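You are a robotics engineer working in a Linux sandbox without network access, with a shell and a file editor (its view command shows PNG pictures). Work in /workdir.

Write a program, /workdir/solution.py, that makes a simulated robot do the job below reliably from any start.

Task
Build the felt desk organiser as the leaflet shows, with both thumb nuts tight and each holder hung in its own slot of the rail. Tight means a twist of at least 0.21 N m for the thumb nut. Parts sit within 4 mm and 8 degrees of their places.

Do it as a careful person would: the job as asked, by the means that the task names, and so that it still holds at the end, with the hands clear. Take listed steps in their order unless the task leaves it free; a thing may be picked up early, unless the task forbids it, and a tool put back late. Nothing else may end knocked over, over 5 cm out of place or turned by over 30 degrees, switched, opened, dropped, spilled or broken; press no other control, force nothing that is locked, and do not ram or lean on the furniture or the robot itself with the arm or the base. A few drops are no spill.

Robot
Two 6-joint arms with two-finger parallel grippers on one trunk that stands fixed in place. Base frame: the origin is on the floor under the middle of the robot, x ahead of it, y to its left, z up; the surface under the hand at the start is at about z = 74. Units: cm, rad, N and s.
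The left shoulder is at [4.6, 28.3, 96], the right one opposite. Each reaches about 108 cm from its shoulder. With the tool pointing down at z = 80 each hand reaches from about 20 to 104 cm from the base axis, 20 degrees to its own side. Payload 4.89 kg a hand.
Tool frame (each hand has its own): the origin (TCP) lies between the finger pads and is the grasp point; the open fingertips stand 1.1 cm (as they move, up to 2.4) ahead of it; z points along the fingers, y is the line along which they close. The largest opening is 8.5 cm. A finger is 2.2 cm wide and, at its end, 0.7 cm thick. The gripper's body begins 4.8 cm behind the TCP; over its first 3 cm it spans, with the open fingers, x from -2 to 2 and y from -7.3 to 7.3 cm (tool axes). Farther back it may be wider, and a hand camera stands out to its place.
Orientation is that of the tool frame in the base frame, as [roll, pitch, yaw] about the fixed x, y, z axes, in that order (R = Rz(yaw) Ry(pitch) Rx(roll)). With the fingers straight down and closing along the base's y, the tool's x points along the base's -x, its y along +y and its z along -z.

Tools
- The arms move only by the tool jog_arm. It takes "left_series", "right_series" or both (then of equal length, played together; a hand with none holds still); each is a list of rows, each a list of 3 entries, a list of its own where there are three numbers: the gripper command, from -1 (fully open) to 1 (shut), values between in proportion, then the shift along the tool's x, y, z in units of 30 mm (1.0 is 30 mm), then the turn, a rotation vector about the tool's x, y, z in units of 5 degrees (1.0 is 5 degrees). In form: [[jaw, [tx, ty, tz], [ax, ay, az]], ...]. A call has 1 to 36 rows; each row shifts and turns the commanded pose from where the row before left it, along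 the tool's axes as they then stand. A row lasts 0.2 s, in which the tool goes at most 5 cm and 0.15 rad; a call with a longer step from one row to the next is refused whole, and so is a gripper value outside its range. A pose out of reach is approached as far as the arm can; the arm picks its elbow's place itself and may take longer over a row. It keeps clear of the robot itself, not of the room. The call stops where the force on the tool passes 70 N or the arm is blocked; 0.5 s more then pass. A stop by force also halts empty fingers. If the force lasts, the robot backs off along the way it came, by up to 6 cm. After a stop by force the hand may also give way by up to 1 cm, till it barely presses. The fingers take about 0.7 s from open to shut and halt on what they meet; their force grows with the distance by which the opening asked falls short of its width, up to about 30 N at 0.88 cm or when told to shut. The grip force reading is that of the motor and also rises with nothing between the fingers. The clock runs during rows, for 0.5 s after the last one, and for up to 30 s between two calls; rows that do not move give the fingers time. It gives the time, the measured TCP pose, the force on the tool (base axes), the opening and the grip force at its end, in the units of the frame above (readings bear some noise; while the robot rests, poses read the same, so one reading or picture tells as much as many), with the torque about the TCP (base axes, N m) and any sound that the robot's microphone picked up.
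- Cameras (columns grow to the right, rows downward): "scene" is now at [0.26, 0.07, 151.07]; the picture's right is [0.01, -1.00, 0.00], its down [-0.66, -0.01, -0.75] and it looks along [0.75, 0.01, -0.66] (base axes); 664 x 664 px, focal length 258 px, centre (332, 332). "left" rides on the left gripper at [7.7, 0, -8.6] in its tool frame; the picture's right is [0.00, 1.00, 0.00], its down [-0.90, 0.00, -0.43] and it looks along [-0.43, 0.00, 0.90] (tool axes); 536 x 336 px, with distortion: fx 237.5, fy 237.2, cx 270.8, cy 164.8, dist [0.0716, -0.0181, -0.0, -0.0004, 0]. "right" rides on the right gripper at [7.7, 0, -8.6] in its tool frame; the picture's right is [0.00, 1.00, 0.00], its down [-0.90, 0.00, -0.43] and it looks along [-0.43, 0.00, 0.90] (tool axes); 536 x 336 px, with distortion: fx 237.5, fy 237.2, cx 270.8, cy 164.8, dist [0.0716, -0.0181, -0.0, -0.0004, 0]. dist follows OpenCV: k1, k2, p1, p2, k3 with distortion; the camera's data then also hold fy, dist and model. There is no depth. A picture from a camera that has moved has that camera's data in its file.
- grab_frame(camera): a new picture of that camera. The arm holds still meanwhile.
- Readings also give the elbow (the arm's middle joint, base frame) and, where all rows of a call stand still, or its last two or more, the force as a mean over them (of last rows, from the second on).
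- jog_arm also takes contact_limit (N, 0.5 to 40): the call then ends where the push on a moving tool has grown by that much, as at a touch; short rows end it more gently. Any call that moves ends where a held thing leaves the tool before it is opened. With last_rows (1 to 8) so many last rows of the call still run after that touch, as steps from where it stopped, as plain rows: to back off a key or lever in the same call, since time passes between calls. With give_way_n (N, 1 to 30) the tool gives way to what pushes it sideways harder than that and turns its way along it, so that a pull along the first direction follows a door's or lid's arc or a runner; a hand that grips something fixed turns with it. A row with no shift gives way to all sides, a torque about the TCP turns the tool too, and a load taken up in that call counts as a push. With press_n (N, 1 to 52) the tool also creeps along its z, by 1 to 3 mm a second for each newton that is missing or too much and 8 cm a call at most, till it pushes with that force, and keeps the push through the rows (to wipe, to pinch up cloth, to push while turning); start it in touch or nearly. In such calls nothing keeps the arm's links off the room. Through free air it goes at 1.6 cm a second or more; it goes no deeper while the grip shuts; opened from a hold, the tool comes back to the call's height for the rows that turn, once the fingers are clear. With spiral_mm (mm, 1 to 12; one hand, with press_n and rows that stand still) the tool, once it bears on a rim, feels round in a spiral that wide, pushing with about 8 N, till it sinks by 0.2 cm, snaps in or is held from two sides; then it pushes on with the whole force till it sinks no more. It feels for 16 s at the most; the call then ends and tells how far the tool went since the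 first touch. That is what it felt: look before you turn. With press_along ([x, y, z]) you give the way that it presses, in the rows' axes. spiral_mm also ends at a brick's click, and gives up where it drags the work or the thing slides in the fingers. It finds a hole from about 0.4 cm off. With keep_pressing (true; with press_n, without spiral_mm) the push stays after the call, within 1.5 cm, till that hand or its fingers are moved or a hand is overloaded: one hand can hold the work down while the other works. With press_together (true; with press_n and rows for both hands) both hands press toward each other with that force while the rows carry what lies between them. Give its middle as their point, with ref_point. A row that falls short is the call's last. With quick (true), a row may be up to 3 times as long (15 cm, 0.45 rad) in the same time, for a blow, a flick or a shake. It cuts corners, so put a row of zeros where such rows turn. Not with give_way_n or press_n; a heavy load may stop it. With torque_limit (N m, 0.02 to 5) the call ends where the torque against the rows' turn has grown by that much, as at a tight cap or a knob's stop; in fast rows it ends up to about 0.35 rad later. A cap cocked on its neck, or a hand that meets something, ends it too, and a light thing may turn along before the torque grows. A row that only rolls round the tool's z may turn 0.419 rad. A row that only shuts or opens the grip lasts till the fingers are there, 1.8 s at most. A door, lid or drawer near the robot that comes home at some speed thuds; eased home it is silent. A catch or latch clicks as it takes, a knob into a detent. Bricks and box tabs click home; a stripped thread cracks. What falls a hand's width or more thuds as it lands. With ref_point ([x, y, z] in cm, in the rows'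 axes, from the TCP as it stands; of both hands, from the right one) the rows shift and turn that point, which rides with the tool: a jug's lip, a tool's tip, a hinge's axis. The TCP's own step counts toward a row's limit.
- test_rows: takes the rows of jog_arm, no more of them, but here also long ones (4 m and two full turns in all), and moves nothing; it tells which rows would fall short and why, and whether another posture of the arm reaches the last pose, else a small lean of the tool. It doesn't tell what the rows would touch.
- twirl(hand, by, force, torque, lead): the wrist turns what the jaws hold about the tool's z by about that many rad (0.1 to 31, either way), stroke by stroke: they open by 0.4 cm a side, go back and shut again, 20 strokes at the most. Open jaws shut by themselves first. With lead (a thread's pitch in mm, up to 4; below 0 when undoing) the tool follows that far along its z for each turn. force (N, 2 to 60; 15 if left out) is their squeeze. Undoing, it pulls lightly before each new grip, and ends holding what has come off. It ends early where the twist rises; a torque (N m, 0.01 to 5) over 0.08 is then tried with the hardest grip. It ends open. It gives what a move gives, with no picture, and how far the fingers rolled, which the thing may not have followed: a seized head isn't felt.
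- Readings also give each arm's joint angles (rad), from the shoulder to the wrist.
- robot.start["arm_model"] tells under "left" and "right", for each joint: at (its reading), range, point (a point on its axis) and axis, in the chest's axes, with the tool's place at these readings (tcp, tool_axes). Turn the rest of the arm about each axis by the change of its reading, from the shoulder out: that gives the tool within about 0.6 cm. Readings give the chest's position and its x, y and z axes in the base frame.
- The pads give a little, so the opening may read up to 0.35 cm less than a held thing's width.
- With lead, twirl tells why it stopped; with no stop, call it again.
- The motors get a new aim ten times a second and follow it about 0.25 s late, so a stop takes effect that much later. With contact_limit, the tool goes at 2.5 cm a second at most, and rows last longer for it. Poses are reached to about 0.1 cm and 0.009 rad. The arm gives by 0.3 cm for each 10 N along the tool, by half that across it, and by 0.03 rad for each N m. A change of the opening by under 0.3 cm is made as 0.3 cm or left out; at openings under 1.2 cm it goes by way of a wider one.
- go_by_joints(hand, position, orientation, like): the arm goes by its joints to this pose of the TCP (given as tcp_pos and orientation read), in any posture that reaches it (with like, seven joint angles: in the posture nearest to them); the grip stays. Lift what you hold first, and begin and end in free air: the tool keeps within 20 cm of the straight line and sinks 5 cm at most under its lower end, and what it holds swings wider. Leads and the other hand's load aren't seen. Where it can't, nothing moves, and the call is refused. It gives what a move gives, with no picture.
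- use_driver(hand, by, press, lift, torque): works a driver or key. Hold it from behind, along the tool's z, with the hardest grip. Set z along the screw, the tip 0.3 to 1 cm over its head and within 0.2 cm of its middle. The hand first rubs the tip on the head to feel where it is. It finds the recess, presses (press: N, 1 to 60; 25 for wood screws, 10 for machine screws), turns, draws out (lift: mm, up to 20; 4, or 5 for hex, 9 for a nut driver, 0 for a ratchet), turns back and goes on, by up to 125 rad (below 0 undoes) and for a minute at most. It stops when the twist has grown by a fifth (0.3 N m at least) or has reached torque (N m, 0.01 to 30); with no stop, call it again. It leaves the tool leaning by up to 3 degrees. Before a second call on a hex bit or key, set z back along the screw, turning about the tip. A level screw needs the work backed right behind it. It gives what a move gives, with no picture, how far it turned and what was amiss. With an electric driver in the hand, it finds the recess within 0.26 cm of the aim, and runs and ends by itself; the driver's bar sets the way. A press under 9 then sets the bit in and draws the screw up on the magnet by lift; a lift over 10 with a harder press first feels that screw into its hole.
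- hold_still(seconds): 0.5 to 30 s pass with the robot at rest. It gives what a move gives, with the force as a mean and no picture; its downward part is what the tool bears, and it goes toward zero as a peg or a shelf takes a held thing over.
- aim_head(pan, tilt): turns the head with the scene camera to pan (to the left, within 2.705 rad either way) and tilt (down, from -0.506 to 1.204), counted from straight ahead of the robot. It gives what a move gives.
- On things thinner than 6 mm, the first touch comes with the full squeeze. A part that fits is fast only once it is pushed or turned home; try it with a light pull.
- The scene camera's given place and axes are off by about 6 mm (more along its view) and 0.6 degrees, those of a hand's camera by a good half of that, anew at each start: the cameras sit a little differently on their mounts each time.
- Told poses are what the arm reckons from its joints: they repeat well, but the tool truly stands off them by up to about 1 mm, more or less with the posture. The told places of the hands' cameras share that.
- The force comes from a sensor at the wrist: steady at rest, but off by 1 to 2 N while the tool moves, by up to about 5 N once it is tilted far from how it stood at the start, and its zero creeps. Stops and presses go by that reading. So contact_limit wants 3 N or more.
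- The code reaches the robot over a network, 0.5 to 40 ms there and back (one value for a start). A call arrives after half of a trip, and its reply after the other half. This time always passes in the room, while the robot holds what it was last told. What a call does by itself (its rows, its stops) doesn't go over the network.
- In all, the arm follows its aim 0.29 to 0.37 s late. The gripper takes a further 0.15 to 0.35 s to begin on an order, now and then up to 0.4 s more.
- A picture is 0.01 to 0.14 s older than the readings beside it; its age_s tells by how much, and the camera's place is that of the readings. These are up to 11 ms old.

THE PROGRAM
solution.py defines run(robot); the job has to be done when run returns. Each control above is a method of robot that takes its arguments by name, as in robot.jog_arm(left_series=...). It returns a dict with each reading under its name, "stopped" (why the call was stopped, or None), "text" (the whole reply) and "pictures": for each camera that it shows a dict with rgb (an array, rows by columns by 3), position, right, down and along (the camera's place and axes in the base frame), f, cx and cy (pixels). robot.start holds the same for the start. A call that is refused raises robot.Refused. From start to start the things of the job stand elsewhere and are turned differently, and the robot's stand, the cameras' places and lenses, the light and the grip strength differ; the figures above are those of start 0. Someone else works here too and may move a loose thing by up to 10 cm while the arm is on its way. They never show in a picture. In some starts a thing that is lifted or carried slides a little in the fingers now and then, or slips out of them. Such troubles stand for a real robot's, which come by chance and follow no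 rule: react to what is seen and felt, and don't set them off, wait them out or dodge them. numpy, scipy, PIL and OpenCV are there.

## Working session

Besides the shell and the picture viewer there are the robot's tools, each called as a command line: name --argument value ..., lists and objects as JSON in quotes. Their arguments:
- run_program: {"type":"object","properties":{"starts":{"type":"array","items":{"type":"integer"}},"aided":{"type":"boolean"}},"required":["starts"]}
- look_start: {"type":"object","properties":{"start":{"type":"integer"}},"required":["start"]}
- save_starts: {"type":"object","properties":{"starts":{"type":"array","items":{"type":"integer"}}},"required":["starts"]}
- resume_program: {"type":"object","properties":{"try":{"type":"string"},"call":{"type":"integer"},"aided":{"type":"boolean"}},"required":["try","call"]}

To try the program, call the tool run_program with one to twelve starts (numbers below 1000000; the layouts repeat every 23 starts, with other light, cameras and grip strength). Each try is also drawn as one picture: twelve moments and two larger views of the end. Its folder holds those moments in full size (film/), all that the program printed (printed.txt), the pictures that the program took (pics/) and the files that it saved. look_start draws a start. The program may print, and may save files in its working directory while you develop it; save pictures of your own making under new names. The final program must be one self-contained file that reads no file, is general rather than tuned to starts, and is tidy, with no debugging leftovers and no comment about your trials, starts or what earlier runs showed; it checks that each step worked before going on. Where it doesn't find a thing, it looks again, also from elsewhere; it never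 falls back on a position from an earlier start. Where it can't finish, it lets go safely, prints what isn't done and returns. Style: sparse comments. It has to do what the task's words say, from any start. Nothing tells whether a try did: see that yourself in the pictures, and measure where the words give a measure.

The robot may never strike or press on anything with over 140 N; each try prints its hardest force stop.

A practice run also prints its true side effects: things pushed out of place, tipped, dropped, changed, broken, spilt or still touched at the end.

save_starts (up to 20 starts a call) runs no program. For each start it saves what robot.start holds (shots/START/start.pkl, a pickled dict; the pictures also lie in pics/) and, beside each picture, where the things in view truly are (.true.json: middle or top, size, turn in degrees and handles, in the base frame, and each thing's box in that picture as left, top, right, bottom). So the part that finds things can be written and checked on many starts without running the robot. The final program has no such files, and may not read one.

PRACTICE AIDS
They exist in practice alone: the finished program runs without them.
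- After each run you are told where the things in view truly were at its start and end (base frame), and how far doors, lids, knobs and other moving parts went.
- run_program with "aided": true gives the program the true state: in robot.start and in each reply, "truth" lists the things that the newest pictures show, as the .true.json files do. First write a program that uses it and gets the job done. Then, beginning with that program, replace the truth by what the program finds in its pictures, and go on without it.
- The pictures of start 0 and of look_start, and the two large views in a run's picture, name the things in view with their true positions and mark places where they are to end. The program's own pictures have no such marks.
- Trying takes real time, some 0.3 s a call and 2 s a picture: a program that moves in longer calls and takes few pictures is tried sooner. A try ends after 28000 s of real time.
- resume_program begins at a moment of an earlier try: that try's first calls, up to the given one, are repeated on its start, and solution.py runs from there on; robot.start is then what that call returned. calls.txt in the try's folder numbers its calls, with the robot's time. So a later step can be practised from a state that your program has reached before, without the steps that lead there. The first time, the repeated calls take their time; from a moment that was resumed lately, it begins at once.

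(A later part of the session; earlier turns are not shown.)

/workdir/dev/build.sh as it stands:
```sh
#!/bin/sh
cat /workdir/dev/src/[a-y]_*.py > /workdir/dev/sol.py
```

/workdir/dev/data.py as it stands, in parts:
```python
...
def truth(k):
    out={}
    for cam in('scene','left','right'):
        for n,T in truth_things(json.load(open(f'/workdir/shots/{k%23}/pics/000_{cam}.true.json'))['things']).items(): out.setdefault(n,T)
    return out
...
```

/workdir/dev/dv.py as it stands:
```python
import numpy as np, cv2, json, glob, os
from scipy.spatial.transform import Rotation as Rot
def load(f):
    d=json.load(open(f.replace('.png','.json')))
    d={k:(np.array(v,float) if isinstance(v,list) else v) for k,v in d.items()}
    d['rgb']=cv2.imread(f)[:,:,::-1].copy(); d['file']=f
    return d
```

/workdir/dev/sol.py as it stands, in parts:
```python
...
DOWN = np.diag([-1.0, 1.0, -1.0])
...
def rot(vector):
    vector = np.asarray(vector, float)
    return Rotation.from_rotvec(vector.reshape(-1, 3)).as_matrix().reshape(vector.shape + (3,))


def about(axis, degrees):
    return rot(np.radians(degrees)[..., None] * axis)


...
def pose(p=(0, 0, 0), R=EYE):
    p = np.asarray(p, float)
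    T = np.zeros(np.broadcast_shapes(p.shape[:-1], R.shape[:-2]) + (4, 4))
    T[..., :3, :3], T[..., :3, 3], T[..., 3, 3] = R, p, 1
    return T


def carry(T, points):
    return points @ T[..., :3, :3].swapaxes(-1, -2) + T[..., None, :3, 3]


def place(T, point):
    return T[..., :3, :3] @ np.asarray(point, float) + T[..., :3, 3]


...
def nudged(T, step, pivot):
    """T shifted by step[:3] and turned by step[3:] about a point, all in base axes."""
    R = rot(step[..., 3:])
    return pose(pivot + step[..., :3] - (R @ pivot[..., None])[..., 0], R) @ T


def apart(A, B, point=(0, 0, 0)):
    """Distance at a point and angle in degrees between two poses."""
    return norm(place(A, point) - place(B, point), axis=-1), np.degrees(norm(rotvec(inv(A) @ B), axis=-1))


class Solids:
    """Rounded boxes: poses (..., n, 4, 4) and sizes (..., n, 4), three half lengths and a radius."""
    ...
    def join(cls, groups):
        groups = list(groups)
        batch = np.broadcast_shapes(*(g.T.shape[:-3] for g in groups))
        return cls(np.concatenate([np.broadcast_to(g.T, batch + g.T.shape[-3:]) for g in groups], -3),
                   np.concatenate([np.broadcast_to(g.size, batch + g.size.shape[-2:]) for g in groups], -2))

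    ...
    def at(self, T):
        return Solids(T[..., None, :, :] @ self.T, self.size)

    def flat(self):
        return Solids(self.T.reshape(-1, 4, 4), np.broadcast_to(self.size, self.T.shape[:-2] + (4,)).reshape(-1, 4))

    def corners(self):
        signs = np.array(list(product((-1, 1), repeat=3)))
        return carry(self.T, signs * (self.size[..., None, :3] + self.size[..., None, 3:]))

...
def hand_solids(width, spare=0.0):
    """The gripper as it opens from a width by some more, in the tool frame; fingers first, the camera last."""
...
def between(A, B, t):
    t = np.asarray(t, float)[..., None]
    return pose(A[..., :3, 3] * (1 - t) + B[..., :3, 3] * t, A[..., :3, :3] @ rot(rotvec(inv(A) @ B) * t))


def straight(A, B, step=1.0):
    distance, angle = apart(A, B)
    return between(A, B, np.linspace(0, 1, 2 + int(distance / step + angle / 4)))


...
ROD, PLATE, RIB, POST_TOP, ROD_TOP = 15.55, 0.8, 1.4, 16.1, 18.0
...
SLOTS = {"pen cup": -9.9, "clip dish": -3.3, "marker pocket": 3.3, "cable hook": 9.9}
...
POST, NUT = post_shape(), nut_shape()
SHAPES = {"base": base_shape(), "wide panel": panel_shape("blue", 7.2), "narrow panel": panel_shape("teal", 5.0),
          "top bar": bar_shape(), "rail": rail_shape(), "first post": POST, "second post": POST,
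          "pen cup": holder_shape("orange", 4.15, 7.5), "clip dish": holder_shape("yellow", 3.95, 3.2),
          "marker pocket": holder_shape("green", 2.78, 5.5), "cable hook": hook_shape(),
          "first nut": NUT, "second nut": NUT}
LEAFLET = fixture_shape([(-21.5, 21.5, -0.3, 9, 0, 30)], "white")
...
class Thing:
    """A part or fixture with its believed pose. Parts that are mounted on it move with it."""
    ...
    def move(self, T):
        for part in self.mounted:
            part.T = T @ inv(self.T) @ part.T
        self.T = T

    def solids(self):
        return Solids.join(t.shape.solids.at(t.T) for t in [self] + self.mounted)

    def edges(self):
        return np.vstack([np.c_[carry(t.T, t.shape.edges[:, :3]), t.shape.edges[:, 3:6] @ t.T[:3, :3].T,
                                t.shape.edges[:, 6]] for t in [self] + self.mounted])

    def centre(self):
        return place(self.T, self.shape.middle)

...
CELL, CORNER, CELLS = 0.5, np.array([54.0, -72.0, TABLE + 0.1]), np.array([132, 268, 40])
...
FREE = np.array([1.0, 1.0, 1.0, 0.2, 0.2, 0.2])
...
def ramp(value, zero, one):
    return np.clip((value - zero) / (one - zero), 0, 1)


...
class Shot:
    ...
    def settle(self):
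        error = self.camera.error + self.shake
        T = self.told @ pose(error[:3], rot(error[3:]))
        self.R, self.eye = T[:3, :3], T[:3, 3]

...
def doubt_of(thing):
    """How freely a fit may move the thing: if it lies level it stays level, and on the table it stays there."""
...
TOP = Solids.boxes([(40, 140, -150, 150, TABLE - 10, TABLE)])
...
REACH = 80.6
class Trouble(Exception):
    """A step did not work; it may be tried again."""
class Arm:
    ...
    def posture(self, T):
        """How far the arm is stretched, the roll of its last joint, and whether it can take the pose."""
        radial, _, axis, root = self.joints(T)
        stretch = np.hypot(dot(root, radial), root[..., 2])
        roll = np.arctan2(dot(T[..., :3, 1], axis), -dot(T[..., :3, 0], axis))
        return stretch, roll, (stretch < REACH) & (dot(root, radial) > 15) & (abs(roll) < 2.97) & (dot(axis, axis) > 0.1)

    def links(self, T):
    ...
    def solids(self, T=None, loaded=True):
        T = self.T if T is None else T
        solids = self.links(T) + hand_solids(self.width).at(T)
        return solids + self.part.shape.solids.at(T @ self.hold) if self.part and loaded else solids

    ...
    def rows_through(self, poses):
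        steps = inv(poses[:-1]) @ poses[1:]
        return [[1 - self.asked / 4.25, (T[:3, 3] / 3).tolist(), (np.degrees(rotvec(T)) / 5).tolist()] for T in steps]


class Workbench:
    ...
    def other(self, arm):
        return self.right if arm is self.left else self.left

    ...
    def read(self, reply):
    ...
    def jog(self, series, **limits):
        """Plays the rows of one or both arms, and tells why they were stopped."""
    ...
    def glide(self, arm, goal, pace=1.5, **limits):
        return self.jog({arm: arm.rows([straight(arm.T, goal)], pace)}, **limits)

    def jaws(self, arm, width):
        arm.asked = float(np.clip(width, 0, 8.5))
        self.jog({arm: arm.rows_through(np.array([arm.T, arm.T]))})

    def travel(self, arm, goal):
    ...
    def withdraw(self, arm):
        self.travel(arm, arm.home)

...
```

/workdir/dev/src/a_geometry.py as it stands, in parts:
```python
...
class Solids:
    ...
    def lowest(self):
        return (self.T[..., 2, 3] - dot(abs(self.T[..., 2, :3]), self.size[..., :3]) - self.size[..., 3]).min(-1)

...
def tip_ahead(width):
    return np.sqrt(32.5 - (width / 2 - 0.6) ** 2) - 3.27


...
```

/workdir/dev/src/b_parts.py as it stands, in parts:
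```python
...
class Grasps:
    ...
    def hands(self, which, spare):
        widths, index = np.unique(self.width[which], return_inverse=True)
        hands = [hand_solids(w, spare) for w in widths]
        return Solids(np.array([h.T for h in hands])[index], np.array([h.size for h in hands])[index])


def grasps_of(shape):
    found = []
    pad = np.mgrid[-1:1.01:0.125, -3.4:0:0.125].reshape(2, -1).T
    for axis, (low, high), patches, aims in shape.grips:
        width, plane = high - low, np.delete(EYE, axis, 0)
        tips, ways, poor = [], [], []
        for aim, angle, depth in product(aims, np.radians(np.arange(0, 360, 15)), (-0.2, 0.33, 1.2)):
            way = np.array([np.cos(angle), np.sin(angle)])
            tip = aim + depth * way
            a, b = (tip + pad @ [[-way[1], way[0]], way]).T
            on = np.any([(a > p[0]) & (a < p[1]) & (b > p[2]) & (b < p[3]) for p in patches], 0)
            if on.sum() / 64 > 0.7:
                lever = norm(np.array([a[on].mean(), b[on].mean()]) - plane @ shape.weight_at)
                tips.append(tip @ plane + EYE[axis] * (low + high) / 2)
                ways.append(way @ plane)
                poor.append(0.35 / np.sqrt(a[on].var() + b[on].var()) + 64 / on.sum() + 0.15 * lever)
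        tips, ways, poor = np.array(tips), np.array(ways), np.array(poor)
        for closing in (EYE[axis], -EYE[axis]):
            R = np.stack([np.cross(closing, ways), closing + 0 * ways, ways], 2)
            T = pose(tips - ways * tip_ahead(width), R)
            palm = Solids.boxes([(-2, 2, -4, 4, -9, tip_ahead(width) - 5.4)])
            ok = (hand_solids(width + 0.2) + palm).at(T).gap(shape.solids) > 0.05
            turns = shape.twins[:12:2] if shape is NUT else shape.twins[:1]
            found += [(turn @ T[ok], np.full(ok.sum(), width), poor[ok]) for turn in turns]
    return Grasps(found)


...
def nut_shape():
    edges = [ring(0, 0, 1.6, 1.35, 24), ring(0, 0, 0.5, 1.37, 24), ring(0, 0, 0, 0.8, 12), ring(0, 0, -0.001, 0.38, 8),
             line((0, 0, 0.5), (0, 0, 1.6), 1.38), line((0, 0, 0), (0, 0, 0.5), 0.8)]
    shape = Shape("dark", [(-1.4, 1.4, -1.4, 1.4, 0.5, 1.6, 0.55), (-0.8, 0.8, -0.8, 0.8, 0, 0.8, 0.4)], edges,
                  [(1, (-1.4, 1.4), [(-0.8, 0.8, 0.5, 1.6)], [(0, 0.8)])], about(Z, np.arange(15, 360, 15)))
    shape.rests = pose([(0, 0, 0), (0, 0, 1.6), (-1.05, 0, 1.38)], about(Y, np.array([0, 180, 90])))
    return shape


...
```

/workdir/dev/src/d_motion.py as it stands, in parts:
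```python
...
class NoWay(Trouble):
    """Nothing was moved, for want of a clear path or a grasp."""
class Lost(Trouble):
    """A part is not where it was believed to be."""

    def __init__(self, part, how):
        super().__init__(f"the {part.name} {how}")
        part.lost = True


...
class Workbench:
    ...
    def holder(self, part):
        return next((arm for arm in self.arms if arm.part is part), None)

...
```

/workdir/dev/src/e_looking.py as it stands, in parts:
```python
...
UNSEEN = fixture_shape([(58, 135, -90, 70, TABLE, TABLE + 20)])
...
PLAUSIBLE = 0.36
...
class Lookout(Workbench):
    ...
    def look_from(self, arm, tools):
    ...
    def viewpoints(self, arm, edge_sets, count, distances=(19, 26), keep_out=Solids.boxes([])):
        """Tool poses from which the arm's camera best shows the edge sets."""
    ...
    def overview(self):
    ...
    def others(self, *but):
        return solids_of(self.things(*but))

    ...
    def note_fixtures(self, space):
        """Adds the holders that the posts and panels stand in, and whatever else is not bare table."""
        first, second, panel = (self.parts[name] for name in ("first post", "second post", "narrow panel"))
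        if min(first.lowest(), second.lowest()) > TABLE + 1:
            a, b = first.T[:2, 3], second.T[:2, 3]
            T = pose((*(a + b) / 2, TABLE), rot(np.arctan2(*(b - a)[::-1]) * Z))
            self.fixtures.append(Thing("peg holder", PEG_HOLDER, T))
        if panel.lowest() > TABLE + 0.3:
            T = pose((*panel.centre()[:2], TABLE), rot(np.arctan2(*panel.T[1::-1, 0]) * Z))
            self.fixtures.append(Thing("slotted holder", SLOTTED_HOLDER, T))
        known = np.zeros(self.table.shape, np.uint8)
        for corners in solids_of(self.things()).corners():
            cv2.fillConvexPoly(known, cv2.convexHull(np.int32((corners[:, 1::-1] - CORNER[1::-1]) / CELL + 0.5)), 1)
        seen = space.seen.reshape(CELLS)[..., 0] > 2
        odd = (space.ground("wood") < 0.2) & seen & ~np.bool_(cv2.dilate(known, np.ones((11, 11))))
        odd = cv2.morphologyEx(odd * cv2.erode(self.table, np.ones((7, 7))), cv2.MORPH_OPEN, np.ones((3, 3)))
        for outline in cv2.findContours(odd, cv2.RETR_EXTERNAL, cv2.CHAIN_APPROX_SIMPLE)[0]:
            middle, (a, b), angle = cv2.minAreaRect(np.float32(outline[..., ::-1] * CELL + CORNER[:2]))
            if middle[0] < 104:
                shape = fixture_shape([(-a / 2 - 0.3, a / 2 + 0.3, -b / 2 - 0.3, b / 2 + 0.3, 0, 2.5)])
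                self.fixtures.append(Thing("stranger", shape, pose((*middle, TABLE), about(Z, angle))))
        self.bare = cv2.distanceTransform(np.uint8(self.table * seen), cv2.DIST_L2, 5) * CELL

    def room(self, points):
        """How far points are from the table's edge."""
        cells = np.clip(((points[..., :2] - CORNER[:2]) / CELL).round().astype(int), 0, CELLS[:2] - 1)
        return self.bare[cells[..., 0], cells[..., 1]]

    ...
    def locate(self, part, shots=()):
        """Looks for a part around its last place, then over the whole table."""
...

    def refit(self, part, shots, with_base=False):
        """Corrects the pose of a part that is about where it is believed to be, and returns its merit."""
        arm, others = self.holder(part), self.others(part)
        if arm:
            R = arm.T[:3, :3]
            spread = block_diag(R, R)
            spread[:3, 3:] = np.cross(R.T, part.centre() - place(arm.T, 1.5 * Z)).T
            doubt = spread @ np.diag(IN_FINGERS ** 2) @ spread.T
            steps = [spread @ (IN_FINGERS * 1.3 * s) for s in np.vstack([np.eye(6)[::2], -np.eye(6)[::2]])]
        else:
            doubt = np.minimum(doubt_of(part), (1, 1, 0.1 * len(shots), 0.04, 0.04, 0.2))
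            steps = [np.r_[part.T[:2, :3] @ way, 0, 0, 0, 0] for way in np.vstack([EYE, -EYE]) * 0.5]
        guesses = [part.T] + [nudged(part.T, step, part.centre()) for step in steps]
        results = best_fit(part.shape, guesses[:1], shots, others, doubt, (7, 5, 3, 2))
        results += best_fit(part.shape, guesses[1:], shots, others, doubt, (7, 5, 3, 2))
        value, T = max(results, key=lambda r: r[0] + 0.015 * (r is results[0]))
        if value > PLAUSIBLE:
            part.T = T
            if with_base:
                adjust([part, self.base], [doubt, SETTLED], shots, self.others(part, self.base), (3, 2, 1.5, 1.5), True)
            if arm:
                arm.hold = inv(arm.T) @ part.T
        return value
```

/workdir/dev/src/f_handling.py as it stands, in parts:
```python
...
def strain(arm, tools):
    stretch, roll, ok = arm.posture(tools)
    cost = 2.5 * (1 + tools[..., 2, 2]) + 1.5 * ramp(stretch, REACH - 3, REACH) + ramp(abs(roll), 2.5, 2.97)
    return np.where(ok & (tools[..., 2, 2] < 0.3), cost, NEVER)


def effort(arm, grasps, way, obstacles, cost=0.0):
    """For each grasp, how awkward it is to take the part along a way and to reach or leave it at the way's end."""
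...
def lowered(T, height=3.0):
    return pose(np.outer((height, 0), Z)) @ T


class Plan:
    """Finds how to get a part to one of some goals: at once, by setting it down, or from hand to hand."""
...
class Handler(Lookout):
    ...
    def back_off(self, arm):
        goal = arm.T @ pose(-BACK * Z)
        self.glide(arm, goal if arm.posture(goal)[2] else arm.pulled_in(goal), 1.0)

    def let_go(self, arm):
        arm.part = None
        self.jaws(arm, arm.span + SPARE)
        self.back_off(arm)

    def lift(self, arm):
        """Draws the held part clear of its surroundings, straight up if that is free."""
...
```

```bash
cd /workdir/dev; cat > src/g_building.py <<'E'


# Building. For each part in the leaflet's order: its place on the base, and the height at which it goes in.

SEATS = {"first post": (pose((-ROD, 0, PLATE)), ROD_TOP),
         "second post": (pose((ROD, 0, PLATE), about(Z, 180)), ROD_TOP),
         "wide panel": (pose((0, 0, RIB)), POST_TOP),
         "rail": (pose((0, 0, 8.6)), POST_TOP),
         "narrow panel": (pose((0, 0, 11.0)), POST_TOP),
         "top bar": (pose((0, 0, POST_TOP)), ROD_TOP),
         "first nut": (pose((-ROD, 0, 17.1)), ROD_TOP),
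         "second nut": (pose((ROD, 0, 17.1)), ROD_TOP)}
for _name, _x in reversed(SLOTS.items()):
    _foot = 11.3 - SHAPES[_name].corners[:, 2].max()
    SEATS[_name] = pose((_x, -1.27, _foot)), _foot + 1.25
FRAME = Solids.join([SHAPES["base"].solids] + [SHAPES[name].solids.at(SEATS[name][0]) for name in list(SEATS)[:6]])
HOVER = 1.3
TIGHT = 0.32


def coaxial(tools):
    return tools[:, 2, 2] < -0.999


class Builder(Handler):
    def seat(self, part):
        return self.base.T @ SEATS[part.name][0]

    def rise(self, part):
        seat, entry = SEATS[part.name]
        return entry - seat[2, 3]

    def offset(self, part):
        """The part's shift from its seat in the base's axes, and its turn in degrees."""
        turned, seat = part.T @ part.shape.twins, self.seat(part)
        angles = apart(turned, seat)[1]
        shift = place(turned[angles.argmin()], part.shape.middle) - place(seat, part.shape.middle)
        return shift @ self.base.T[:3, :3], angles.min()

    def is_seated(self, part):
        shift, angle = self.offset(part)
        return norm(shift) < 0.38 and angle < (1.5 if part.shape.radius > 12 else 12 if part.shape is NUT else 7.5)

    def is_engaged(self, part):
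        """Whether the part is already on its rod, in its grooves or in its slot."""
        shift, angle = self.offset(part)
        return (norm(shift[:2]) < 0.5 and -0.5 < shift[2] < self.rise(part) - 0.2
                and (angle < 12 or part.shape is POST and part.T[2, 2] > 0.99))

    def plan(self, part, site=None, keep_out=None):
        seat = (self.base.T if site is None else site) @ SEATS[part.name][0]
        top = self.rise(part) + HOVER
        if self.is_engaged(part):
            top = max(self.offset(part)[0][2], 0.1)
        heights = np.linspace(top, 0, 2 + int(top / 3))
        twins = part.shape.twins[::2 if part.shape is NUT else 1]
        if self.is_engaged(part):
            twins = twins[[apart(seat @ twins, part.T)[1].argmin()]]
        ways = [pose(np.outer(heights, Z)) @ seat @ twin for twin in twins]
        return Plan(self, part, ways, coaxial if part.shape is NUT else None, keep_out)

    def choose_site(self):
        """Where the base is best slid to, so that the hands reach all over it, and the parts that are in its way."""
        base, small = self.base, [p for p in self.parts.values() if p.shape.radius < 7]
        x, y, yaw = np.mgrid[-28:5, -12:13:2, -24:25:8].reshape(3, -1)
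        sites = nudged(base.T, np.c_[x, y, np.zeros((len(x), 3)), np.radians(yaw)], base.centre())
        cost = 0.1 * np.hypot(x, y) + 0.04 * abs(yaw) + 2 * (abs(x) + abs(y) + abs(yaw) > 0)
        for tools in ([pose((-ROD, 0, 21), DOWN)], [pose((ROD, 0, 21), DOWN)], pose([(-7, 0, 20), (7, 0, 20)], DOWN),
                      *([pose((x, -3.5, 14), about(X, 13) @ DOWN)] for x in SLOTS.values())):
            stretch = np.min([arm.posture(sites @ tool)[0] for arm in self.arms for tool in tools], 0)
            cost += 2 * ramp(stretch, REACH - 5, REACH - 1) + 40 * ramp(stretch, REACH - 1.2, REACH + 9)
        cost += 30 * ramp(self.room(carry(sites, base.shape.corners)).min(1), 3, 0)
        sites, cost = sites[np.argsort(cost)[:900]], np.sort(cost)[:900]
        swept = base.shape.solids[:1].at(between(base.T, sites[:, None], np.linspace(0, 1, 7)))
        fixed = self.others(base, *small)
        cost += 100 * (swept.gap(fixed).min(1) < min(base.solids().gap(fixed) - 0.05, 1.2))
        cost += 6 * ramp(FRAME.at(sites).gap(fixed, 6.0), 6, 0) ** 2
        in_way = np.array([(swept.gap(p.solids()).min(1) < 1.0) & (apart(sites, base.T)[0] > 0.1) for p in small])
        cost += 3.5 * in_way.sum(0) + sum(ramp(FRAME.at(sites).gap(p.solids(), 4.0), 4, 1) * ~flags
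                                          for p, flags in zip(small, in_way))
        best = cost.argmin()
        return sites[best], [p for p, flags in zip(small, in_way) if flags[best]]

    def prepare(self):
        """Clears the way for the base and slides it within reach; tells whether it is there."""
        if self.site is None:
            self.site = self.choose_site()[0]
        base, site = self.base, self.site
        swept = base.shape.solids[:1].at(straight(base.T, site, 3)).flat()
        far = apart(base.T, site)[0] > 0.9 or apart(base.T, site)[1] > 4
        ghost = Thing("site", base.shape, site)
        ghost.solids = lambda: FRAME.at(site)
        for part in sorted(self.parts.values(), key=lambda p: not self.holder(p)):
            if part.shape.radius < 7 and (self.holder(part) or far and part.solids().gap(swept) < 0.9
                                          or not self.can_fetch(part, self.others(part, base) + FRAME.at(site))):
                self.advance(self.plan(part, site, swept + FRAME.at(site)))
                return False
        if far:
            self.drag(site)
        return not far

    def can_fetch(self, part, obstacles):
        grasps = part.shape.grasps
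        return min((effort(arm, grasps, lowered(part.T), obstacles) + grasps.poor).min() for arm in self.arms) < 5

    def drag(self, site):
        """Slides the base over the table by its two rods."""
        base, holds = self.base, {}
        path = straight(base.T, site, 0.5)
        heading, pitch, roll, height = np.array(list(product(range(-60, 61, 15), (25, 35, 45, 55), (0, 180),
                                                             (6, 8, 10, 12, 14)))).T
        R = about(Z, heading) @ about(Y, -pitch) @ DOWN @ about(Z, roll)
        for arm in self.arms:
            rod = ROD * arm.side * np.sign(base.T[1, 0]) * X
            tools = pose(place(path, rod)[:, None] + height[:, None] * Z - R[:, :, 2], R)
            ends = tools[[0, -1]] @ pose(-BACK * Z)
            checked = np.concatenate([tools[::4], tools[-1:], ends])
            gap = (arm.links(checked) + hand_solids(4.0).at(checked)).gap(self.others(base) + TOP).min(0)
            gap = np.minimum(gap, hand_solids(4.0).at(tools[0]).gap(base.solids()))
            cost = strain(arm, checked).max(0) + 0.15 * height + 4 * ramp(gap, 1.5, 0.3) + 0.01 * abs(heading)
            cost[(gap < 0.3) | (heading * arm.side > 15)] = NEVER
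            if cost.min() == NEVER:
                raise NoWay("no way to take the base by its rods")
            holds[arm] = rod, height[cost.argmin()], R[cost.argmin()]

        def tool(arm, T):
            rod, height, R = holds[arm]
            return pose(place(T, rod) + height * Z - R[:, 2], R)

        for arm in self.arms:
            self.jaws(arm, 4.0)
            self.travel(arm, tool(arm, base.T) @ pose(-BACK * Z))
        self.check_base()
        for arm in self.arms:
            if self.glide(arm, tool(arm, base.T), 0.6, contact_limit=6):
                raise Trouble("a hand met something on its way to a rod")
        for arm in self.arms:
            self.jaws(arm, 0)
        stopped = "a rod was missed"
        if all(0.3 < arm.width < 0.9 for arm in self.arms):
            path = straight(base.T, site, 0.5)
            stopped = self.jog({arm: arm.rows_through(tool(arm, path)) for arm in self.arms}, contact_limit=25)
            base.move(path[sum(apart(tool(arm, path), arm.T)[0] for arm in self.arms).argmin()])
        for arm in self.arms:
            self.jaws(arm, 4.0)
            self.back_off(arm)
        self.check_base()
        if stopped:
            raise Trouble(f"sliding the base: {stopped}")

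    def check_base(self):
        self.base.shots = [self.shoot(arm) for arm in self.arms]
        if self.refit(self.base, self.base.shots) < PLAUSIBLE:
            raise Lost(self.base, "is not where it was")

    def watch(self, arm, part, way):
        """Shots of the held part over its place, by the free hand from two sides and by its own."""
        observer, seat = self.other(arm), SEATS[part.name][0]
        spots = [(x, 0, SEATS[part.name][1]) for x in ([-15, 15] if part.shape.radius > 12 else [seat[0, 3]])]
        spots = carry(self.base.T, np.array([(seat[0, 3], -1, 11)] if part.name in SLOTS else spots, float))
        spot = spots[norm(spots - observer.shoulder, axis=1).argmin()]
        edge_sets = [e[norm(e[:, :3] - spot, axis=1) < 6] for e in (part.edges(), self.base.edges())]
        tools = np.concatenate([way, way[-1:] @ pose(-BACK * Z)])
        views = self.viewpoints(observer, edge_sets, 2, keep_out=arm.solids(tools).flat())
        return self.look_from(observer, views[::-1]) + [self.shoot(arm)]

    def insert(self, arm, part, seat):
        """Brings the held part to its seat, given in the base's frame, and lets go of it there."""
        rise, observer = self.rise(part), self.other(arm)

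        def tool(height):
            return pose(np.multiply.outer(height, Z)) @ self.base.T @ seat @ inv(arm.hold)

        if not self.is_engaged(part):
            if abs(self.offset(part)[0][:2]).max() > 1.5:
                self.lift(arm)
            self.travel(arm, tool(rise + HOVER))
            for _ in range(3):
                shots = self.watch(arm, part, tool(np.linspace(rise, 0, 5)))
                if self.refit(part, shots, True) < PLAUSIBLE:
                    raise Trouble(f"the {part.name} cannot be made out in the hand")
                error = norm(carry(part.T, part.shape.corners) - carry(tool(rise + HOVER) @ arm.hold, part.shape.corners), axis=1).max()
                self.settle(arm, tool(rise + HOVER), 0.1)
                if error < 0.8:
                    break
            self.settle(arm, tool(rise + 0.3))
            stopped = self.glide(arm, tool(rise - 0.8), 0.12, contact_limit=4)
            if stopped and part.shape is not NUT:
                self.glide(arm, tool(rise + HOVER), 0.5)
                raise Trouble(f"the {part.name} did not go in")
        if part.shape is NUT:
            return self.tighten(arm, part)
        self.glide(arm, tool(0.5), 0.5, contact_limit=12)
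        self.glide(arm, tool(-0.3), 0.15, contact_limit=10)
        self.let_go(arm)
        self.verify(part)

    def tighten(self, arm, part):
        arm.part = None
        for _ in range(3):
            reply = self.read(self.robot.twirl(hand=arm.name, by=31, force=15, torque=TIGHT, lead=1.0))
            print(reply["text"])
        arm.asked = arm.width
        part.T = self.seat(part)
        self.let_go(arm)
        self.verify(part)

    def verify(self, part):
        shots = [self.shoot(arm) for arm in self.arms if apart(arm.T, arm.home)[0] > 3]
        if self.refit(part, shots, True, FREE * 0.3) < PLAUSIBLE:
            raise Lost(part, "is not to be seen in its place")

    def mount(self, part):
        """Does the next step for a part; tells whether it is in place."""
        if not self.holder(part) and self.is_seated(part):
            if part.name not in SLOTS:
                part.T = self.seat(part)
            self.base.mounted.append(part)
            return True
        plan = self.plan(part)
        arm = self.advance(plan)
        if arm:
            self.insert(arm, part, inv(self.base.T) @ plan.ways[plan.step[3]][-1])
        return False

    def assign(self, first, second):
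        """Gives two like parts the seats that are the easier to get them to."""
        costs = []
        for _ in range(2):
            costs.append(sum(min(self.plan(part).cost, 50) for part in (first, second)))
            first.T, second.T, first.shots, second.shots = second.T, first.T, second.shots, first.shots
        if costs[1] < costs[0]:
            first.T, second.T, first.shots, second.shots = second.T, first.T, second.shots, first.shots

    def persist(self, step, rounds):
        """Repeats a step until it tells that it is done, and picks up after whatever goes wrong."""
        troubles = 0
        for _ in range(rounds):
            try:
                for part in self.parts.values():
                    if part.lost:
                        self.locate(part)
                if step():
                    return
            except (Trouble, self.robot.Refused) as trouble:
                print(trouble)
                troubles += 1
                if troubles > 8:
                    break
        raise Trouble("too many attempts")

    def build(self):
        self.site = None
        self.survey()
        self.persist(self.prepare, 30)
        for name in SEATS:
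            if name.startswith("first"):
                self.assign(self.parts[name], self.parts[name.replace("first", "second")])
            self.persist(partial(self.mount, self.parts[name]), 16)
            print(f"{name}: in place")
        for arm in self.arms:
            self.withdraw(arm)


def run(robot):
    builder = Builder(robot)
    try:
        builder.build()
    except Trouble as trouble:
        print(trouble)
E
python - <<'E'
p='/workdir/dev/src/e_looking.py'; s=open(p).read()
s=s.replace("def refit(self, part, shots, with_base=False):","def refit(self, part, shots, with_base=False, doubt=None):")
s=s.replace("""            doubt = np.minimum(doubt_of(part), (1, 1, 0.1 * len(shots), 0.04, 0.04, 0.2))
""","""            if doubt is None:
                doubt = np.minimum(doubt_of(part), (1, 1, 0.1 * len(shots), 0.04, 0.04, 0.2))
""")
open(p,'w').write(s)
E
cat > fake.py <<'E'
"""kinematic fake robot; vision replaced by truth"""
from data import *
import sol, traceback
class Refused(Exception): pass
class Fake:
    Refused=Refused
    def __init__(s,k):
        s.start=pickle.load(open(f'/workdir/shots/{k%23}/start.pkl','rb')); s.o=dict(s.start); s.calls=0; s.t=0; s.pics=0; s.b=None; s.worst=9
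        s.T={n:pose(s.o[n+'_tcp_pos'],Rotation.from_euler('xyz',s.o[n+'_orientation']).as_matrix()) for n in('left','right')}
    def jog_arm(s,left_series=None,right_series=None,**k):
        s.calls+=1
        for n,rows in(('left',left_series),('right',right_series)):
            if not rows: continue
            assert len(rows)<=36
            arm=getattr(s.b,n); path=[]
            for j,t,a in rows:
                assert -1<=j<=1 and norm(t)*3<=5.0 and norm(a)*np.radians(5)<=.15,(j,t,a)
                s.T[n]=s.T[n]@pose(np.array(t)*3,rot(np.radians(a)*5)); path.append(s.T[n])
            st,ro,ok=arm.posture(np.array(path))
            if st.max()>81.3 or abs(ro).max()>3.04: print('   !!unreachable',n,st.max().round(1),abs(ro).max().round(2),[f.name for f in traceback.extract_stack()[-6:-2]])
            w=(1-j)*4.25
            s.o[n+'_opening']=w if w>=s.o[n+'_opening'] and not arm.part else max(w,s.stop(arm,w))
            s.o[n+'_tcp_pos']=s.T[n][:3,3]; s.o[n+'_orientation']=Rotation.from_matrix(s.T[n][:3,:3]).as_euler('xyz')
        s.t+=.2*len(left_series or right_series)+.5
        s.o['stopped']=None; return dict(s.o)
    def stop(s,arm,w):
        if arm.part: return arm.span
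        f=[f.name for f in traceback.extract_stack()]
        return (.56 if w==0 and 'drag' in f else s.b.want if 'take' in f and w<s.b.want else 0)
    def twirl(s,hand,**k): s.o[hand+'_opening']=3.6; return dict(s.o,text='')
class FB(Builder):
    def __init__(s,r,k):
        r.b=s; s.k=k; super().__init__(r); s.steps=[]
    def shoot(s,arm): s.robot.pics+=1; return None
    def refit(s,*a,**k): return .7
    def inspect(s,*a): s.robot.pics+=1
    def take(s,arm,part,grasp,width): s.want=width; return super().take(arm,part,grasp,width)
    def set_down(s,arm,T):
        part=arm.part; super().set_down(arm,T)
    def verify(s,part): part.T=s.seat(part); s.robot.pics+=2
    def advance(s,plan):
        if plan.step: 
            arm,g,act,wh=plan.step; T=(plan.part.T@plan.grasps.T[g])
            s.steps.append(f'{plan.part.name.split()[-1]}:{arm.name[0]}{"" if act=="mount" else act.split()[0].upper()}{plan.cost:.1f}')
        return super().advance(plan)
    def drag(s,site):
        s.steps.append(f'DRAG{s.base.T[:2,3].round().tolist()}->{site[:2,3].round().tolist()},{apart(site,s.base.T)[1]:.0f}'); super().drag(site)
    def survey(s):
        s.fixtures=[Thing('unseen',UNSEEN,pose())]
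        n=len(s.overview()); 
        if n<12: print('  only',n,'views')
        tr=truth(s.k)
        for n,p in s.parts.items(): p.T=tr[n]; p.lost=False
        s.fixtures=[Thing('leaflet',LEAFLET,pose((s.base.T[0,3]+14,s.base.T[1,3],74),about(Z,-90)@about(X,-27)))]
        s.table=np.zeros(CELLS[:2],np.uint8); x0=min(p.centre()[0] for p in s.parts.values())-4
        s.table[int((x0-54)*2):,:int((s.parts['wide panel'].centre()[1]+8+72)*2)]=1
        class Sp:
            seen=np.full(CELLS,5)
            def ground(q,c): return np.ones(CELLS[:2])
        s.note_fixtures(Sp())
if __name__=='__main__':
  for k in map(int,sys.argv[1:]):
    t0=time.time(); r=Fake(k); b=FB(r,k)
    sol.print=lambda *a:(print('  ',*a) if 'in place' not in str(a[0]) and a[0]!='' else None)
    try: b.build(); ok='ok'
    except Trouble as e: ok='FAIL '+str(e)
    print(k,ok,' '.join(b.steps),f'| calls {r.calls} t {r.t:.0f} pics {r.pics} cpu {time.time()-t0:.0f}',flush=True)
E
sh build.sh; export OMP_NUM_THREADS=1 OPENBLAS_NUM_THREADS=1; timeout 500 python fake.py 0 2>&1 | tail -30
```

```text
0 ok DRAG[90.0, -4.0]->[83.0, -3.0],8 post:r2.2 post:r3.7 panel:l2.0 rail:l4.3 panel:l1.1 bar:l2.7 nut:l1.7 nut:r1.7 hook:lSET9.8 hook:l5.2 pocket:l1.0 dish:l3.0 cup:r4.0 | calls 238 t 609 pics 103 cpu 12
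```

```bash
cd /workdir/dev; export OMP_NUM_THREADS=1 OPENBLAS_NUM_THREADS=1; (timeout 560 python fake.py 1 2 3 4 5 6 7 8 9 10 11 > f1.txt 2>&1 &  timeout 560 python fake.py 12 13 14 15 16 17 18 19 20 21 22 > f2.txt 2>&1; wait); cat f1.txt f2.txt | uniq -c | cut -c1-420
```

```text
      9    no way to handle the cable hook
      1 1 FAIL too many attempts dish:rSET5.5 pocket:rSET5.8 hook:linf hook:linf hook:linf hook:linf hook:linf hook:linf hook:linf hook:linf hook:linf | calls 36 t 80 pics 18 cpu 6
      9    no clear way for the left arm
      1 2 FAIL too many attempts cup:rSET5.6 pocket:rSET5.2 DRAG[91.0, -14.0]->[75.0, -14.0],24 post:r4.4 post:r1.7 panel:l1.0 rail:l4.0 panel:l0.7 bar:l2.3 nut:r1.7 nut:r1.7 hook:rSET17.8 hook:rSET9.3 hook:l3.8 hook:l0.9 hook:l0.9 hook:l0.9 hook:l0.9 hook:l0.9 hook:l0.9 hook:l0.9 hook:l0.9 | calls 211 t 539 pics 86 cpu 20
      9    no way to handle the rail
      1 3 FAIL too many attempts cup:lSET5.7 DRAG[89.0, -2.0]->[84.0, -4.0],8 post:r2.6 post:rSET8.4 post:r1.7 panel:l2.1 rail:linf rail:linf rail:linf rail:linf rail:linf rail:linf rail:linf rail:linf rail:linf | calls 102 t 254 pics 43 cpu 7
      1 4 ok dish:lSET5.3 hook:rSET14.5 DRAG[97.0, -5.0]->[85.0, -7.0],8 post:r2.6 post:r1.9 panel:lHAND6.9 panel:r0.3 rail:lHAND9.3 rail:r0.1 panel:l1.5 bar:l3.7 nut:rSET7.7 nut:l2.6 nut:r1.7 hook:rSET9.2 hook:r2.3 pocket:l1.0 dish:r3.0 cup:l3.6 | calls 297 t 760 pics 116 cpu 15
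      9    no way to handle the pen cup
      1 5 FAIL too many attempts cup:linf cup:linf cup:linf cup:linf cup:linf cup:linf cup:linf cup:linf cup:linf | calls 14 t 37 pics 12 cpu 1
      1 6 ok DRAG[90.0, -1.0]->[85.0, -3.0],8 post:r3.5 post:r1.9 panel:lSET7.7 panel:r1.2 rail:lSET9.9 rail:r1.5 panel:l1.5 bar:r3.7 nut:l2.8 nut:r1.7 hook:lSET10.3 hook:l5.3 pocket:r3.0 dish:l3.4 cup:l3.6 | calls 272 t 712 pics 109 cpu 14
      9    no way to handle the cable hook
      1 7 FAIL too many attempts hook:linf hook:linf hook:linf hook:linf hook:linf hook:linf hook:linf hook:linf hook:linf | calls 14 t 39 pics 12 cpu 3
      1 8 ok cup:lSET5.5 pocket:rSET5.3 hook:lSET9.7 DRAG[97.0, -0.0]->[82.0, 0.0],8 post:r2.5 post:r2.1 panel:l1.0 rail:l3.0 panel:l0.7 bar:l2.4 nut:lSET8.6 nut:l2.5 nut:r1.7 hook:l5.0 pocket:l1.0 dish:l3.0 cup:l3.6 | calls 272 t 699 pics 112 cpu 16
      9    no clear way for the right arm
      1 9 FAIL too many attempts nut:rSET6.4 DRAG[85.0, -6.0]->[78.0, -18.0],16 post:r2.1 post:r1.7 panel:l3.7 rail:lSET7.5 rail:r1.3 panel:l1.3 bar:l3.0 nut:r1.7 nut:r1.7 hook:rSET18.2 hook:rSET13.3 hook:r6.4 hook:r3.6 hook:r3.6 hook:r3.6 hook:r3.6 hook:r3.6 hook:r3.6 hook:r3.6 hook:r3.6 | calls 213 t 535 pics 86 cpu 17
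      9    no clear way for the right arm
      1 10 FAIL too many attempts cup:rSET5.5 hook:rSET16.6 nut:rSET6.5 DRAG[93.0, -8.0]->[74.0, -14.0],16 post:r1.3 post:r1.5 panel:l1.5 rail:l3.1 panel:l0.7 bar:l2.3 nut:r1.7 nut:r1.7 hook:rSET11.2 hook:r4.4 hook:r1.8 hook:r1.8 hook:r1.8 hook:r1.8 hook:r1.8 hook:r1.8 hook:r1.8 hook:r1.8 | calls 212 t 560 pics 86 cpu 21
      9    no way to handle the cable hook
      1 11 FAIL too many attempts cup:rSET6.1 dish:rSET6.3 pocket:rSET6.9 hook:linf hook:linf hook:linf hook:linf hook:linf hook:linf hook:linf hook:linf hook:linf | calls 47 t 111 pics 21 cpu 10
      9    no way to handle the first nut
      1 12 FAIL too many attempts DRAG[91.0, 8.0]->[87.0, -2.0],0 post:l1.9 post:r2.0 panel:l2.7 rail:lSET7.9 rail:l1.7 panel:l1.3 bar:l3.0 nut:linf nut:linf nut:linf nut:linf nut:linf nut:linf nut:linf nut:linf nut:linf | calls 141 t 365 pics 61 cpu 11
      1 13 ok pocket:lSET5.2 DRAG[94.0, -6.0]->[84.0, -7.0],16 post:r2.6 post:r3.2 panel:l2.4 rail:l5.5 panel:l1.2 bar:l2.7 nut:rSET6.7 nut:l1.7 nut:r2.7 hook:rSET10.3 hook:l5.4 pocket:r1.0 dish:l6.0 cup:r3.6 | calls 268 t 696 pics 107 cpu 14
      1 14 ok dish:rSET5.3 DRAG[92.0, -3.0]->[83.0, -3.0],0 post:r2.3 post:r1.4 panel:l1.6 rail:l4.4 panel:l1.2 bar:l3.3 nut:rSET7.0 nut:l2.0 nut:r1.7 hook:r7.3 pocket:r1.0 dish:r3.0 cup:l3.6 | calls 252 t 656 pics 106 cpu 13
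      9    no way to handle the cable hook
      1 15 FAIL too many attempts hook:linf hook:linf hook:linf hook:linf hook:linf hook:linf hook:linf hook:linf hook:linf | calls 14 t 38 pics 12 cpu 2
      9    no clear way for the right arm
      1 16 FAIL too many attempts dish:lSET5.0 hook:rSET15.5 DRAG[84.0, -10.0]->[74.0, -18.0],16 post:r1.3 post:r1.5 panel:l2.5 rail:lHAND9.3 rail:r0.1 panel:l1.3 bar:r2.3 nut:r1.7 nut:rSET6.6 nut:r1.7 hook:rSET10.3 hook:r3.4 hook:r0.9 hook:r0.9 hook:r0.9 hook:r0.9 hook:r0.9 hook:r0.9 hook:r0.9 hook:r0.9 | calls 226 t 599 pics 88 cpu 21
      1 17 ok pocket:rSET8.1 hook:rSET14.2 DRAG[90.0, -11.0]->[83.0, -12.0],16 post:r2.1 post:r2.3 panel:lSET7.9 panel:l1.7 rail:lHAND9.2 rail:r0.1 panel:l1.3 bar:r3.2 nut:rSET8.2 nut:l1.7 nut:r1.7 hook:rSET9.2 hook:r2.3 pocket:r1.0 dish:l3.3 cup:r3.6 | calls 300 t 786 pics 117 cpu 17
      1 18 ok DRAG[89.0, -11.0]->[85.0, -14.0],16 post:r2.6 post:r4.2 panel:lSET8.4 panel:r0.4 rail:lHAND10.1 rail:r0.7 panel:l1.8 bar:r2.4 nut:l3.5 nut:r1.7 hook:rSET13.8 hook:rSET9.2 hook:r2.3 pocket:r3.1 dish:l8.3 cup:l3.6 | calls 276 t 722 pics 111 cpu 14
      1 19 ok DRAG[96.0, -11.0]->[85.0, -13.0],8 post:r2.6 post:r2.3 panel:r2.3 rail:r4.9 panel:r1.3 bar:r2.4 nut:l2.9 nut:r1.7 hook:lSET10.6 hook:l5.8 pocket:r3.3 dish:r4.0 cup:r3.6 | calls 242 t 667 pics 103 cpu 13
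      1 20 ok dish:lSET4.9 nut:rSET6.4 DRAG[93.0, -7.0]->[84.0, -8.0],16 post:r2.6 post:r2.2 panel:l3.7 rail:l5.8 panel:l1.3 bar:r3.3 nut:l1.7 nut:r1.7 hook:rSET9.4 hook:l4.8 pocket:l1.1 dish:l3.3 cup:r4.5 | calls 265 t 696 pics 109 cpu 15
      1 21 ok pocket:lSET5.2 nut:rSET7.9 DRAG[96.0, -7.0]->[85.0, -13.0],8 post:r2.1 post:r2.1 panel:lSET7.1 panel:r1.8 rail:l2.3 panel:l1.3 bar:r3.3 nut:l1.7 nut:r3.2 hook:rSET10.1 hook:r5.5 pocket:r1.0 dish:r4.8 cup:rSET9.1 cup:l4.4 | calls 288 t 736 pics 114 cpu 18
      1 22 ok cup:rSET5.5 dish:rSET4.9 DRAG[96.0, -5.0]->[85.0, -11.0],8 post:r2.2 post:r2.6 panel:l3.3 rail:lHAND9.3 rail:r0.1 panel:l1.8 bar:l3.4 nut:l3.0 nut:r1.7 hook:rSET11.0 hook:l5.6 pocket:r5.5 dish:l3.3 cup:l3.6 | calls 274 t 703 pics 111 cpu 14
```

```bash
cd /workdir/dev; export OMP_NUM_THREADS=1 OPENBLAS_NUM_THREADS=1; sed -i 's/pose((s.base.T\[0,3\]+14,/pose((max(107,s.base.T[0,3]+9),/' fake.py; cat > t4.py <<'E'
from fake import *
sh=SHAPES['cable hook']; g=sh.grasps
r=Fake(0); b=FB(r,0); b.survey()
for n in list(SEATS)[:8]: b.parts[n].T=b.seat(b.parts[n]); b.base.mounted.append(b.parts[n])
b.base.move(pose((-8,0,0))@b.base.T)
p=b.parts['cable hook']; pl=b.plan(p)
e=pl.ends.min(1)
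low=g.hands(slice(None),1.0).at(g.T).lowest()
for i in np.argsort(e.min(0)+g.poor)[:30]:
    T=g.T[i]; print(i,'tip',place(T,tip_ahead(g.width[i])*Z).round(2),'z',T[:3,2].round(2),'x',T[:3,0].round(2),'poor',g.poor[i].round(2),'end',e[:,i].round(1),'start',pl.start[:,i].round(1),'low',low[i].round(2))
E
python t4.py
```

```text
294 tip [ 0.   -2.09 -0.46] z [ 0.    0.26 -0.97] x [ 0.   -0.97 -0.26] poor 1.18 end [0.1 0.1] start [inf inf] low -0.74
296 tip [ 0.   -1.8  -0.34] z [ 0.    0.5  -0.87] x [ 0.   -0.87 -0.5 ] poor 1.13 end [0.4 0.4] start [inf inf] low -0.89
293 tip [ 0.   -2.31  0.38] z [ 0.    0.26 -0.97] x [ 0.   -0.97 -0.26] poor 1.7 end [0.1 0.1] start [inf inf] low 0.1
295 tip [ 0.   -2.24  0.41] z [ 0.    0.5  -0.87] x [ 0.   -0.87 -0.5 ] poor 1.65 end [0.3 0.3] start [inf inf] low -0.14
299 tip [ 0.   -1.55 -0.15] z [ 0.    0.71 -0.71] x [ 0.   -0.71 -0.71] poor 1.19 end [0.8 0.8] start [inf inf] low -0.93
50 tip [ 0.   -1.8  -0.34] z [ 0.    0.5  -0.87] x [0.   0.87 0.5 ] poor 1.13 end [1.  0.9] start [inf inf] low -0.89
47 tip [ 0.   -2.31  0.38] z [ 0.    0.26 -0.97] x [0.   0.97 0.26] poor 1.7 end [0.7 0.6] start [inf inf] low 0.1
48 tip [ 0.   -2.09 -0.46] z [ 0.    0.26 -0.97] x [0.   0.97 0.26] poor 1.18 end [1.2 1.1] start [inf inf] low -0.74
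298 tip [ 0.   -2.17  0.47] z [ 0.    0.71 -0.71] x [ 0.   -0.71 -0.71] poor 1.66 end [0.7 0.7] start [inf inf] low -0.31
302 tip [ 0.   -1.36  0.1 ] z [ 0.    0.87 -0.5 ] x [ 0.   -0.5  -0.87] poor 1.2 end [1.3 1.3] start [inf inf] low -3.21
49 tip [ 0.   -2.24  0.41] z [ 0.    0.5  -0.87] x [0.   0.87 0.5 ] poor 1.65 end [0.9 0.9] start [inf inf] low -0.14
53 tip [ 0.   -1.55 -0.15] z [ 0.    0.71 -0.71] x [0.   0.71 0.71] poor 1.19 end [1.5 1.4] start [inf inf] low -0.93
356 tip [ 0.   -1.39 -0.16] z [ 0.    0.26 -0.97] x [ 0.   -0.97 -0.26] poor 1.44 end [1.2 1.2] start [inf inf] low -0.44
358 tip [ 0.   -1.47  0.77] z [ 0.    0.71 -0.71] x [ 0.   -0.71 -0.71] poor 1.88 end [0.9 0.9] start [inf inf] low -0.01
301 tip [ 0.   -2.11  0.53] z [ 0.    0.87 -0.5 ] x [ 0.   -0.5  -0.87] poor 1.56 end [1.2 1.2] start [inf inf] low -2.77
361 tip [ 0.   -1.41  0.84] z [ 0.    0.87 -0.5 ] x [ 0.   -0.5  -0.87] poor 1.57 end [1.3 1.3] start [inf inf] low -2.47
297 tip [ 0.   -2.54  0.84] z [ 0.    0.71 -0.71] x [ 0.   -0.71 -0.71] poor 2.18 end [0.7 0.7] start [inf inf] low 0.06
52 tip [ 0.   -2.17  0.47] z [ 0.    0.71 -0.71] x [0.   0.71 0.71] poor 1.66 end [1.4 1.3] start [inf inf] low -0.31
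300 tip [ 0.   -2.57  0.8 ] z [ 0.    0.87 -0.5 ] x [ 0.   -0.5  -0.87] poor 1.91 end [1.2 1.2] start [inf inf] low -2.51
110 tip [ 0.   -1.39 -0.16] z [ 0.    0.26 -0.97] x [0.   0.97 0.26] poor 1.44 end [1.8 1.7] start [inf inf] low -0.44
56 tip [ 0.   -1.36  0.1 ] z [ 0.    0.87 -0.5 ] x [0.   0.5  0.87] poor 1.2 end [2.1 2.1] start [inf inf] low -0.85
360 tip [ 0.   -1.87  1.1 ] z [ 0.    0.87 -0.5 ] x [ 0.   -0.5  -0.87] poor 2.07 end [1.2 1.2] start [inf inf] low -2.21
112 tip [ 0.   -1.47  0.77] z [ 0.    0.71 -0.71] x [0.   0.71 0.71] poor 1.88 end [1.6 1.5] start [inf inf] low -0.01
357 tip [ 0.   -1.1  -0.04] z [ 0.    0.5  -0.87] x [ 0.   -0.87 -0.5 ] poor 1.19 end [2.2 2.2] start [inf inf] low -0.59
426 tip [ 0.   -1.07  0.9 ] z [ 0.    0.87 -0.5 ] x [ 0.   -0.5  -0.87] poor 1.66 end [1.8 1.8] start [inf inf] low -2.41
51 tip [ 0.   -2.54  0.84] z [ 0.    0.71 -0.71] x [0.   0.71 0.71] poor 2.18 end [1.4 1.3] start [inf inf] low 0.06
55 tip [ 0.   -2.11  0.53] z [ 0.    0.87 -0.5 ] x [0.   0.5  0.87] poor 1.56 end [2.1 2. ] start [inf inf] low -0.42
115 tip [ 0.   -1.41  0.84] z [ 0.    0.87 -0.5 ] x [0.   0.5  0.87] poor 1.57 end [2.1 2. ] start [inf inf] low -0.12
54 tip [ 0.   -2.57  0.8 ] z [ 0.    0.87 -0.5 ] x [0.   0.5  0.87] poor 1.91 end [2.1 2. ] start [inf inf] low -0.15
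111 tip [ 0.   -1.1  -0.04] z [ 0.    0.5  -0.87] x [0.   0.87 0.5 ] poor 1.19 end [2.8 2.8] start [inf inf] low -0.59
```

```bash
cd /workdir/dev; export OMP_NUM_THREADS=1 OPENBLAS_NUM_THREADS=1; python - <<'E'
p='/workdir/dev/src/b_parts.py'; s=open(p).read()
old=s[s.index("        for aim, angle, depth in product("):s.index("        tips, ways, poor = np.array(tips)")]
new='''        for aim, angle in product(aims, np.radians(np.arange(0, 360, 15))):
            way = np.array([np.cos(angle), np.sin(angle)])
            ahead = np.sign(way) * (np.arange(2) == abs(way).argmax())
            deepest = ((shape.corners @ plane.T - aim) @ ahead).max() - 0.2 - 1.1 * abs(way).min()
            for depth in np.unique(np.minimum((-0.2, 0.5, 1.2), deepest / abs(way).max())):
                tip = aim + depth * way
                a, b = (tip + pad @ [[-way[1], way[0]], way]).T
                on = np.any([(a > p[0]) & (a < p[1]) & (b > p[2]) & (b < p[3]) for p in patches], 0)
                if on.sum() / 64 > 0.7:
                    lever = norm(np.array([a[on].mean(), b[on].mean()]) - plane @ shape.weight_at)
                    tips.append(tip @ plane + EYE[axis] * (low + high) / 2)
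                    ways.append(way @ plane)
                    poor.append(0.35 / np.sqrt(a[on].var() + b[on].var()) + 64 / on.sum() + 0.15 * lever)
'''
s=s.replace(old,new).replace("[(-0.8, 0.8, 0.5, 1.6)], [(0, 0.8)]","[(-0.8, 0.8, 0.5, 1.6)], [(0, 0.95)]")
open(p,'w').write(s)
p='/workdir/dev/src/g_building.py'; s=open(p).read()
old=s[s.index("        for tools in ([pose((-ROD, 0, 21)"):s.index("        cost += 30 * ramp(self.room(")]
new='''        fetcher = min(self.arms, key=lambda arm: norm(arm.shoulder - self.parts["wide panel"].centre()))
        probes = [(self.arms, pose([(x, 0, 21)], DOWN), 2) for x in (-ROD, ROD)]
        probes += [(self.arms, pose([(x, -3.5, 14)], about(X, 15) @ DOWN), 2) for x in SLOTS.values()]
        probes += [([fetcher], pose([(-3, 0, 25), (3, 0, 25)], DOWN), 7)]
        for arms, tools, weight in probes:
            stretch = np.min([arm.posture(sites @ tool)[0] for arm in arms for tool in tools], 0)
            cost += weight * ramp(stretch, REACH - 4, REACH - 1) + 50 / weight * ramp(stretch, REACH - 1.2, REACH + 9)
'''
s=s.replace(old,new)
open(p,'w').write(s)
E
sh build.sh; cat > t4.py <<'E'
from fake import *
import sol
k=int(sys.argv[1]); r=Fake(k); b=FB(r,k)
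o=Arm.route
def route(s,goal,obs):
    res=o(s,goal,obs)
    if res is None:
        print('route fail',s.name,s.part and s.part.name,[f.name for f in traceback.extract_stack()[-6:-1]],'\n from',s.T[:3,3].round(1),s.T[:3,2].round(2),s.T[:3,0].round(2),np.round(s.posture(s.T),2),'\n to',goal[:3,3].round(1),goal[:3,2].round(2),goal[:3,0].round(2),np.round(s.posture(goal),2),s.solids(np.array([s.T,goal])).gap(obs))
        if s.part: raise SystemExit
    return res
Arm.route=route
b.build()
E
python t4.py 2 | tail; python t4.py 9 | tail -4
```

```text
route fail left None ['mount', 'insert', 'watch', 'look_from', 'travel'] 
 from [63.1 -2.6 96.6] [ 0.67  0.56 -0.48] [0.37 0.31 0.88] [60.91  1.78  1.  ] 
 to [68.8 13.  96.6] [ 0.15 -0.87 -0.48] [ 0.08 -0.47  0.88] [49.4  -1.75  1.  ] [3. 3.]



second nut: in place
route fail right cable hook ['build', 'persist', 'mount', 'insert', 'travel'] 
 from [ 74.4 -45.1  78.3] [ 0.13  0.22 -0.97] [0.48 0.84 0.26] [54.68  1.77  1.  ] 
 to [74.8 -1.9 85.6] [-0.26 -0.01 -0.97] [-0.97 -0.03  0.26] [76.1   0.29  1.  ] [1.5  0.07]
cable hook: in place
route fail right marker pocket ['build', 'persist', 'mount', 'insert', 'travel'] 
 from [ 86.4 -37.5  79.9] [ 0.13  0.22 -0.97] [0.48 0.84 0.26] [66.5   1.92  1.  ] 
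 to [76.7 -4.7 86.7] [-0.26 -0.01 -0.97] [-0.97 -0.03  0.26] [76.75  0.25  1.  ] [1.5  0.07]
```

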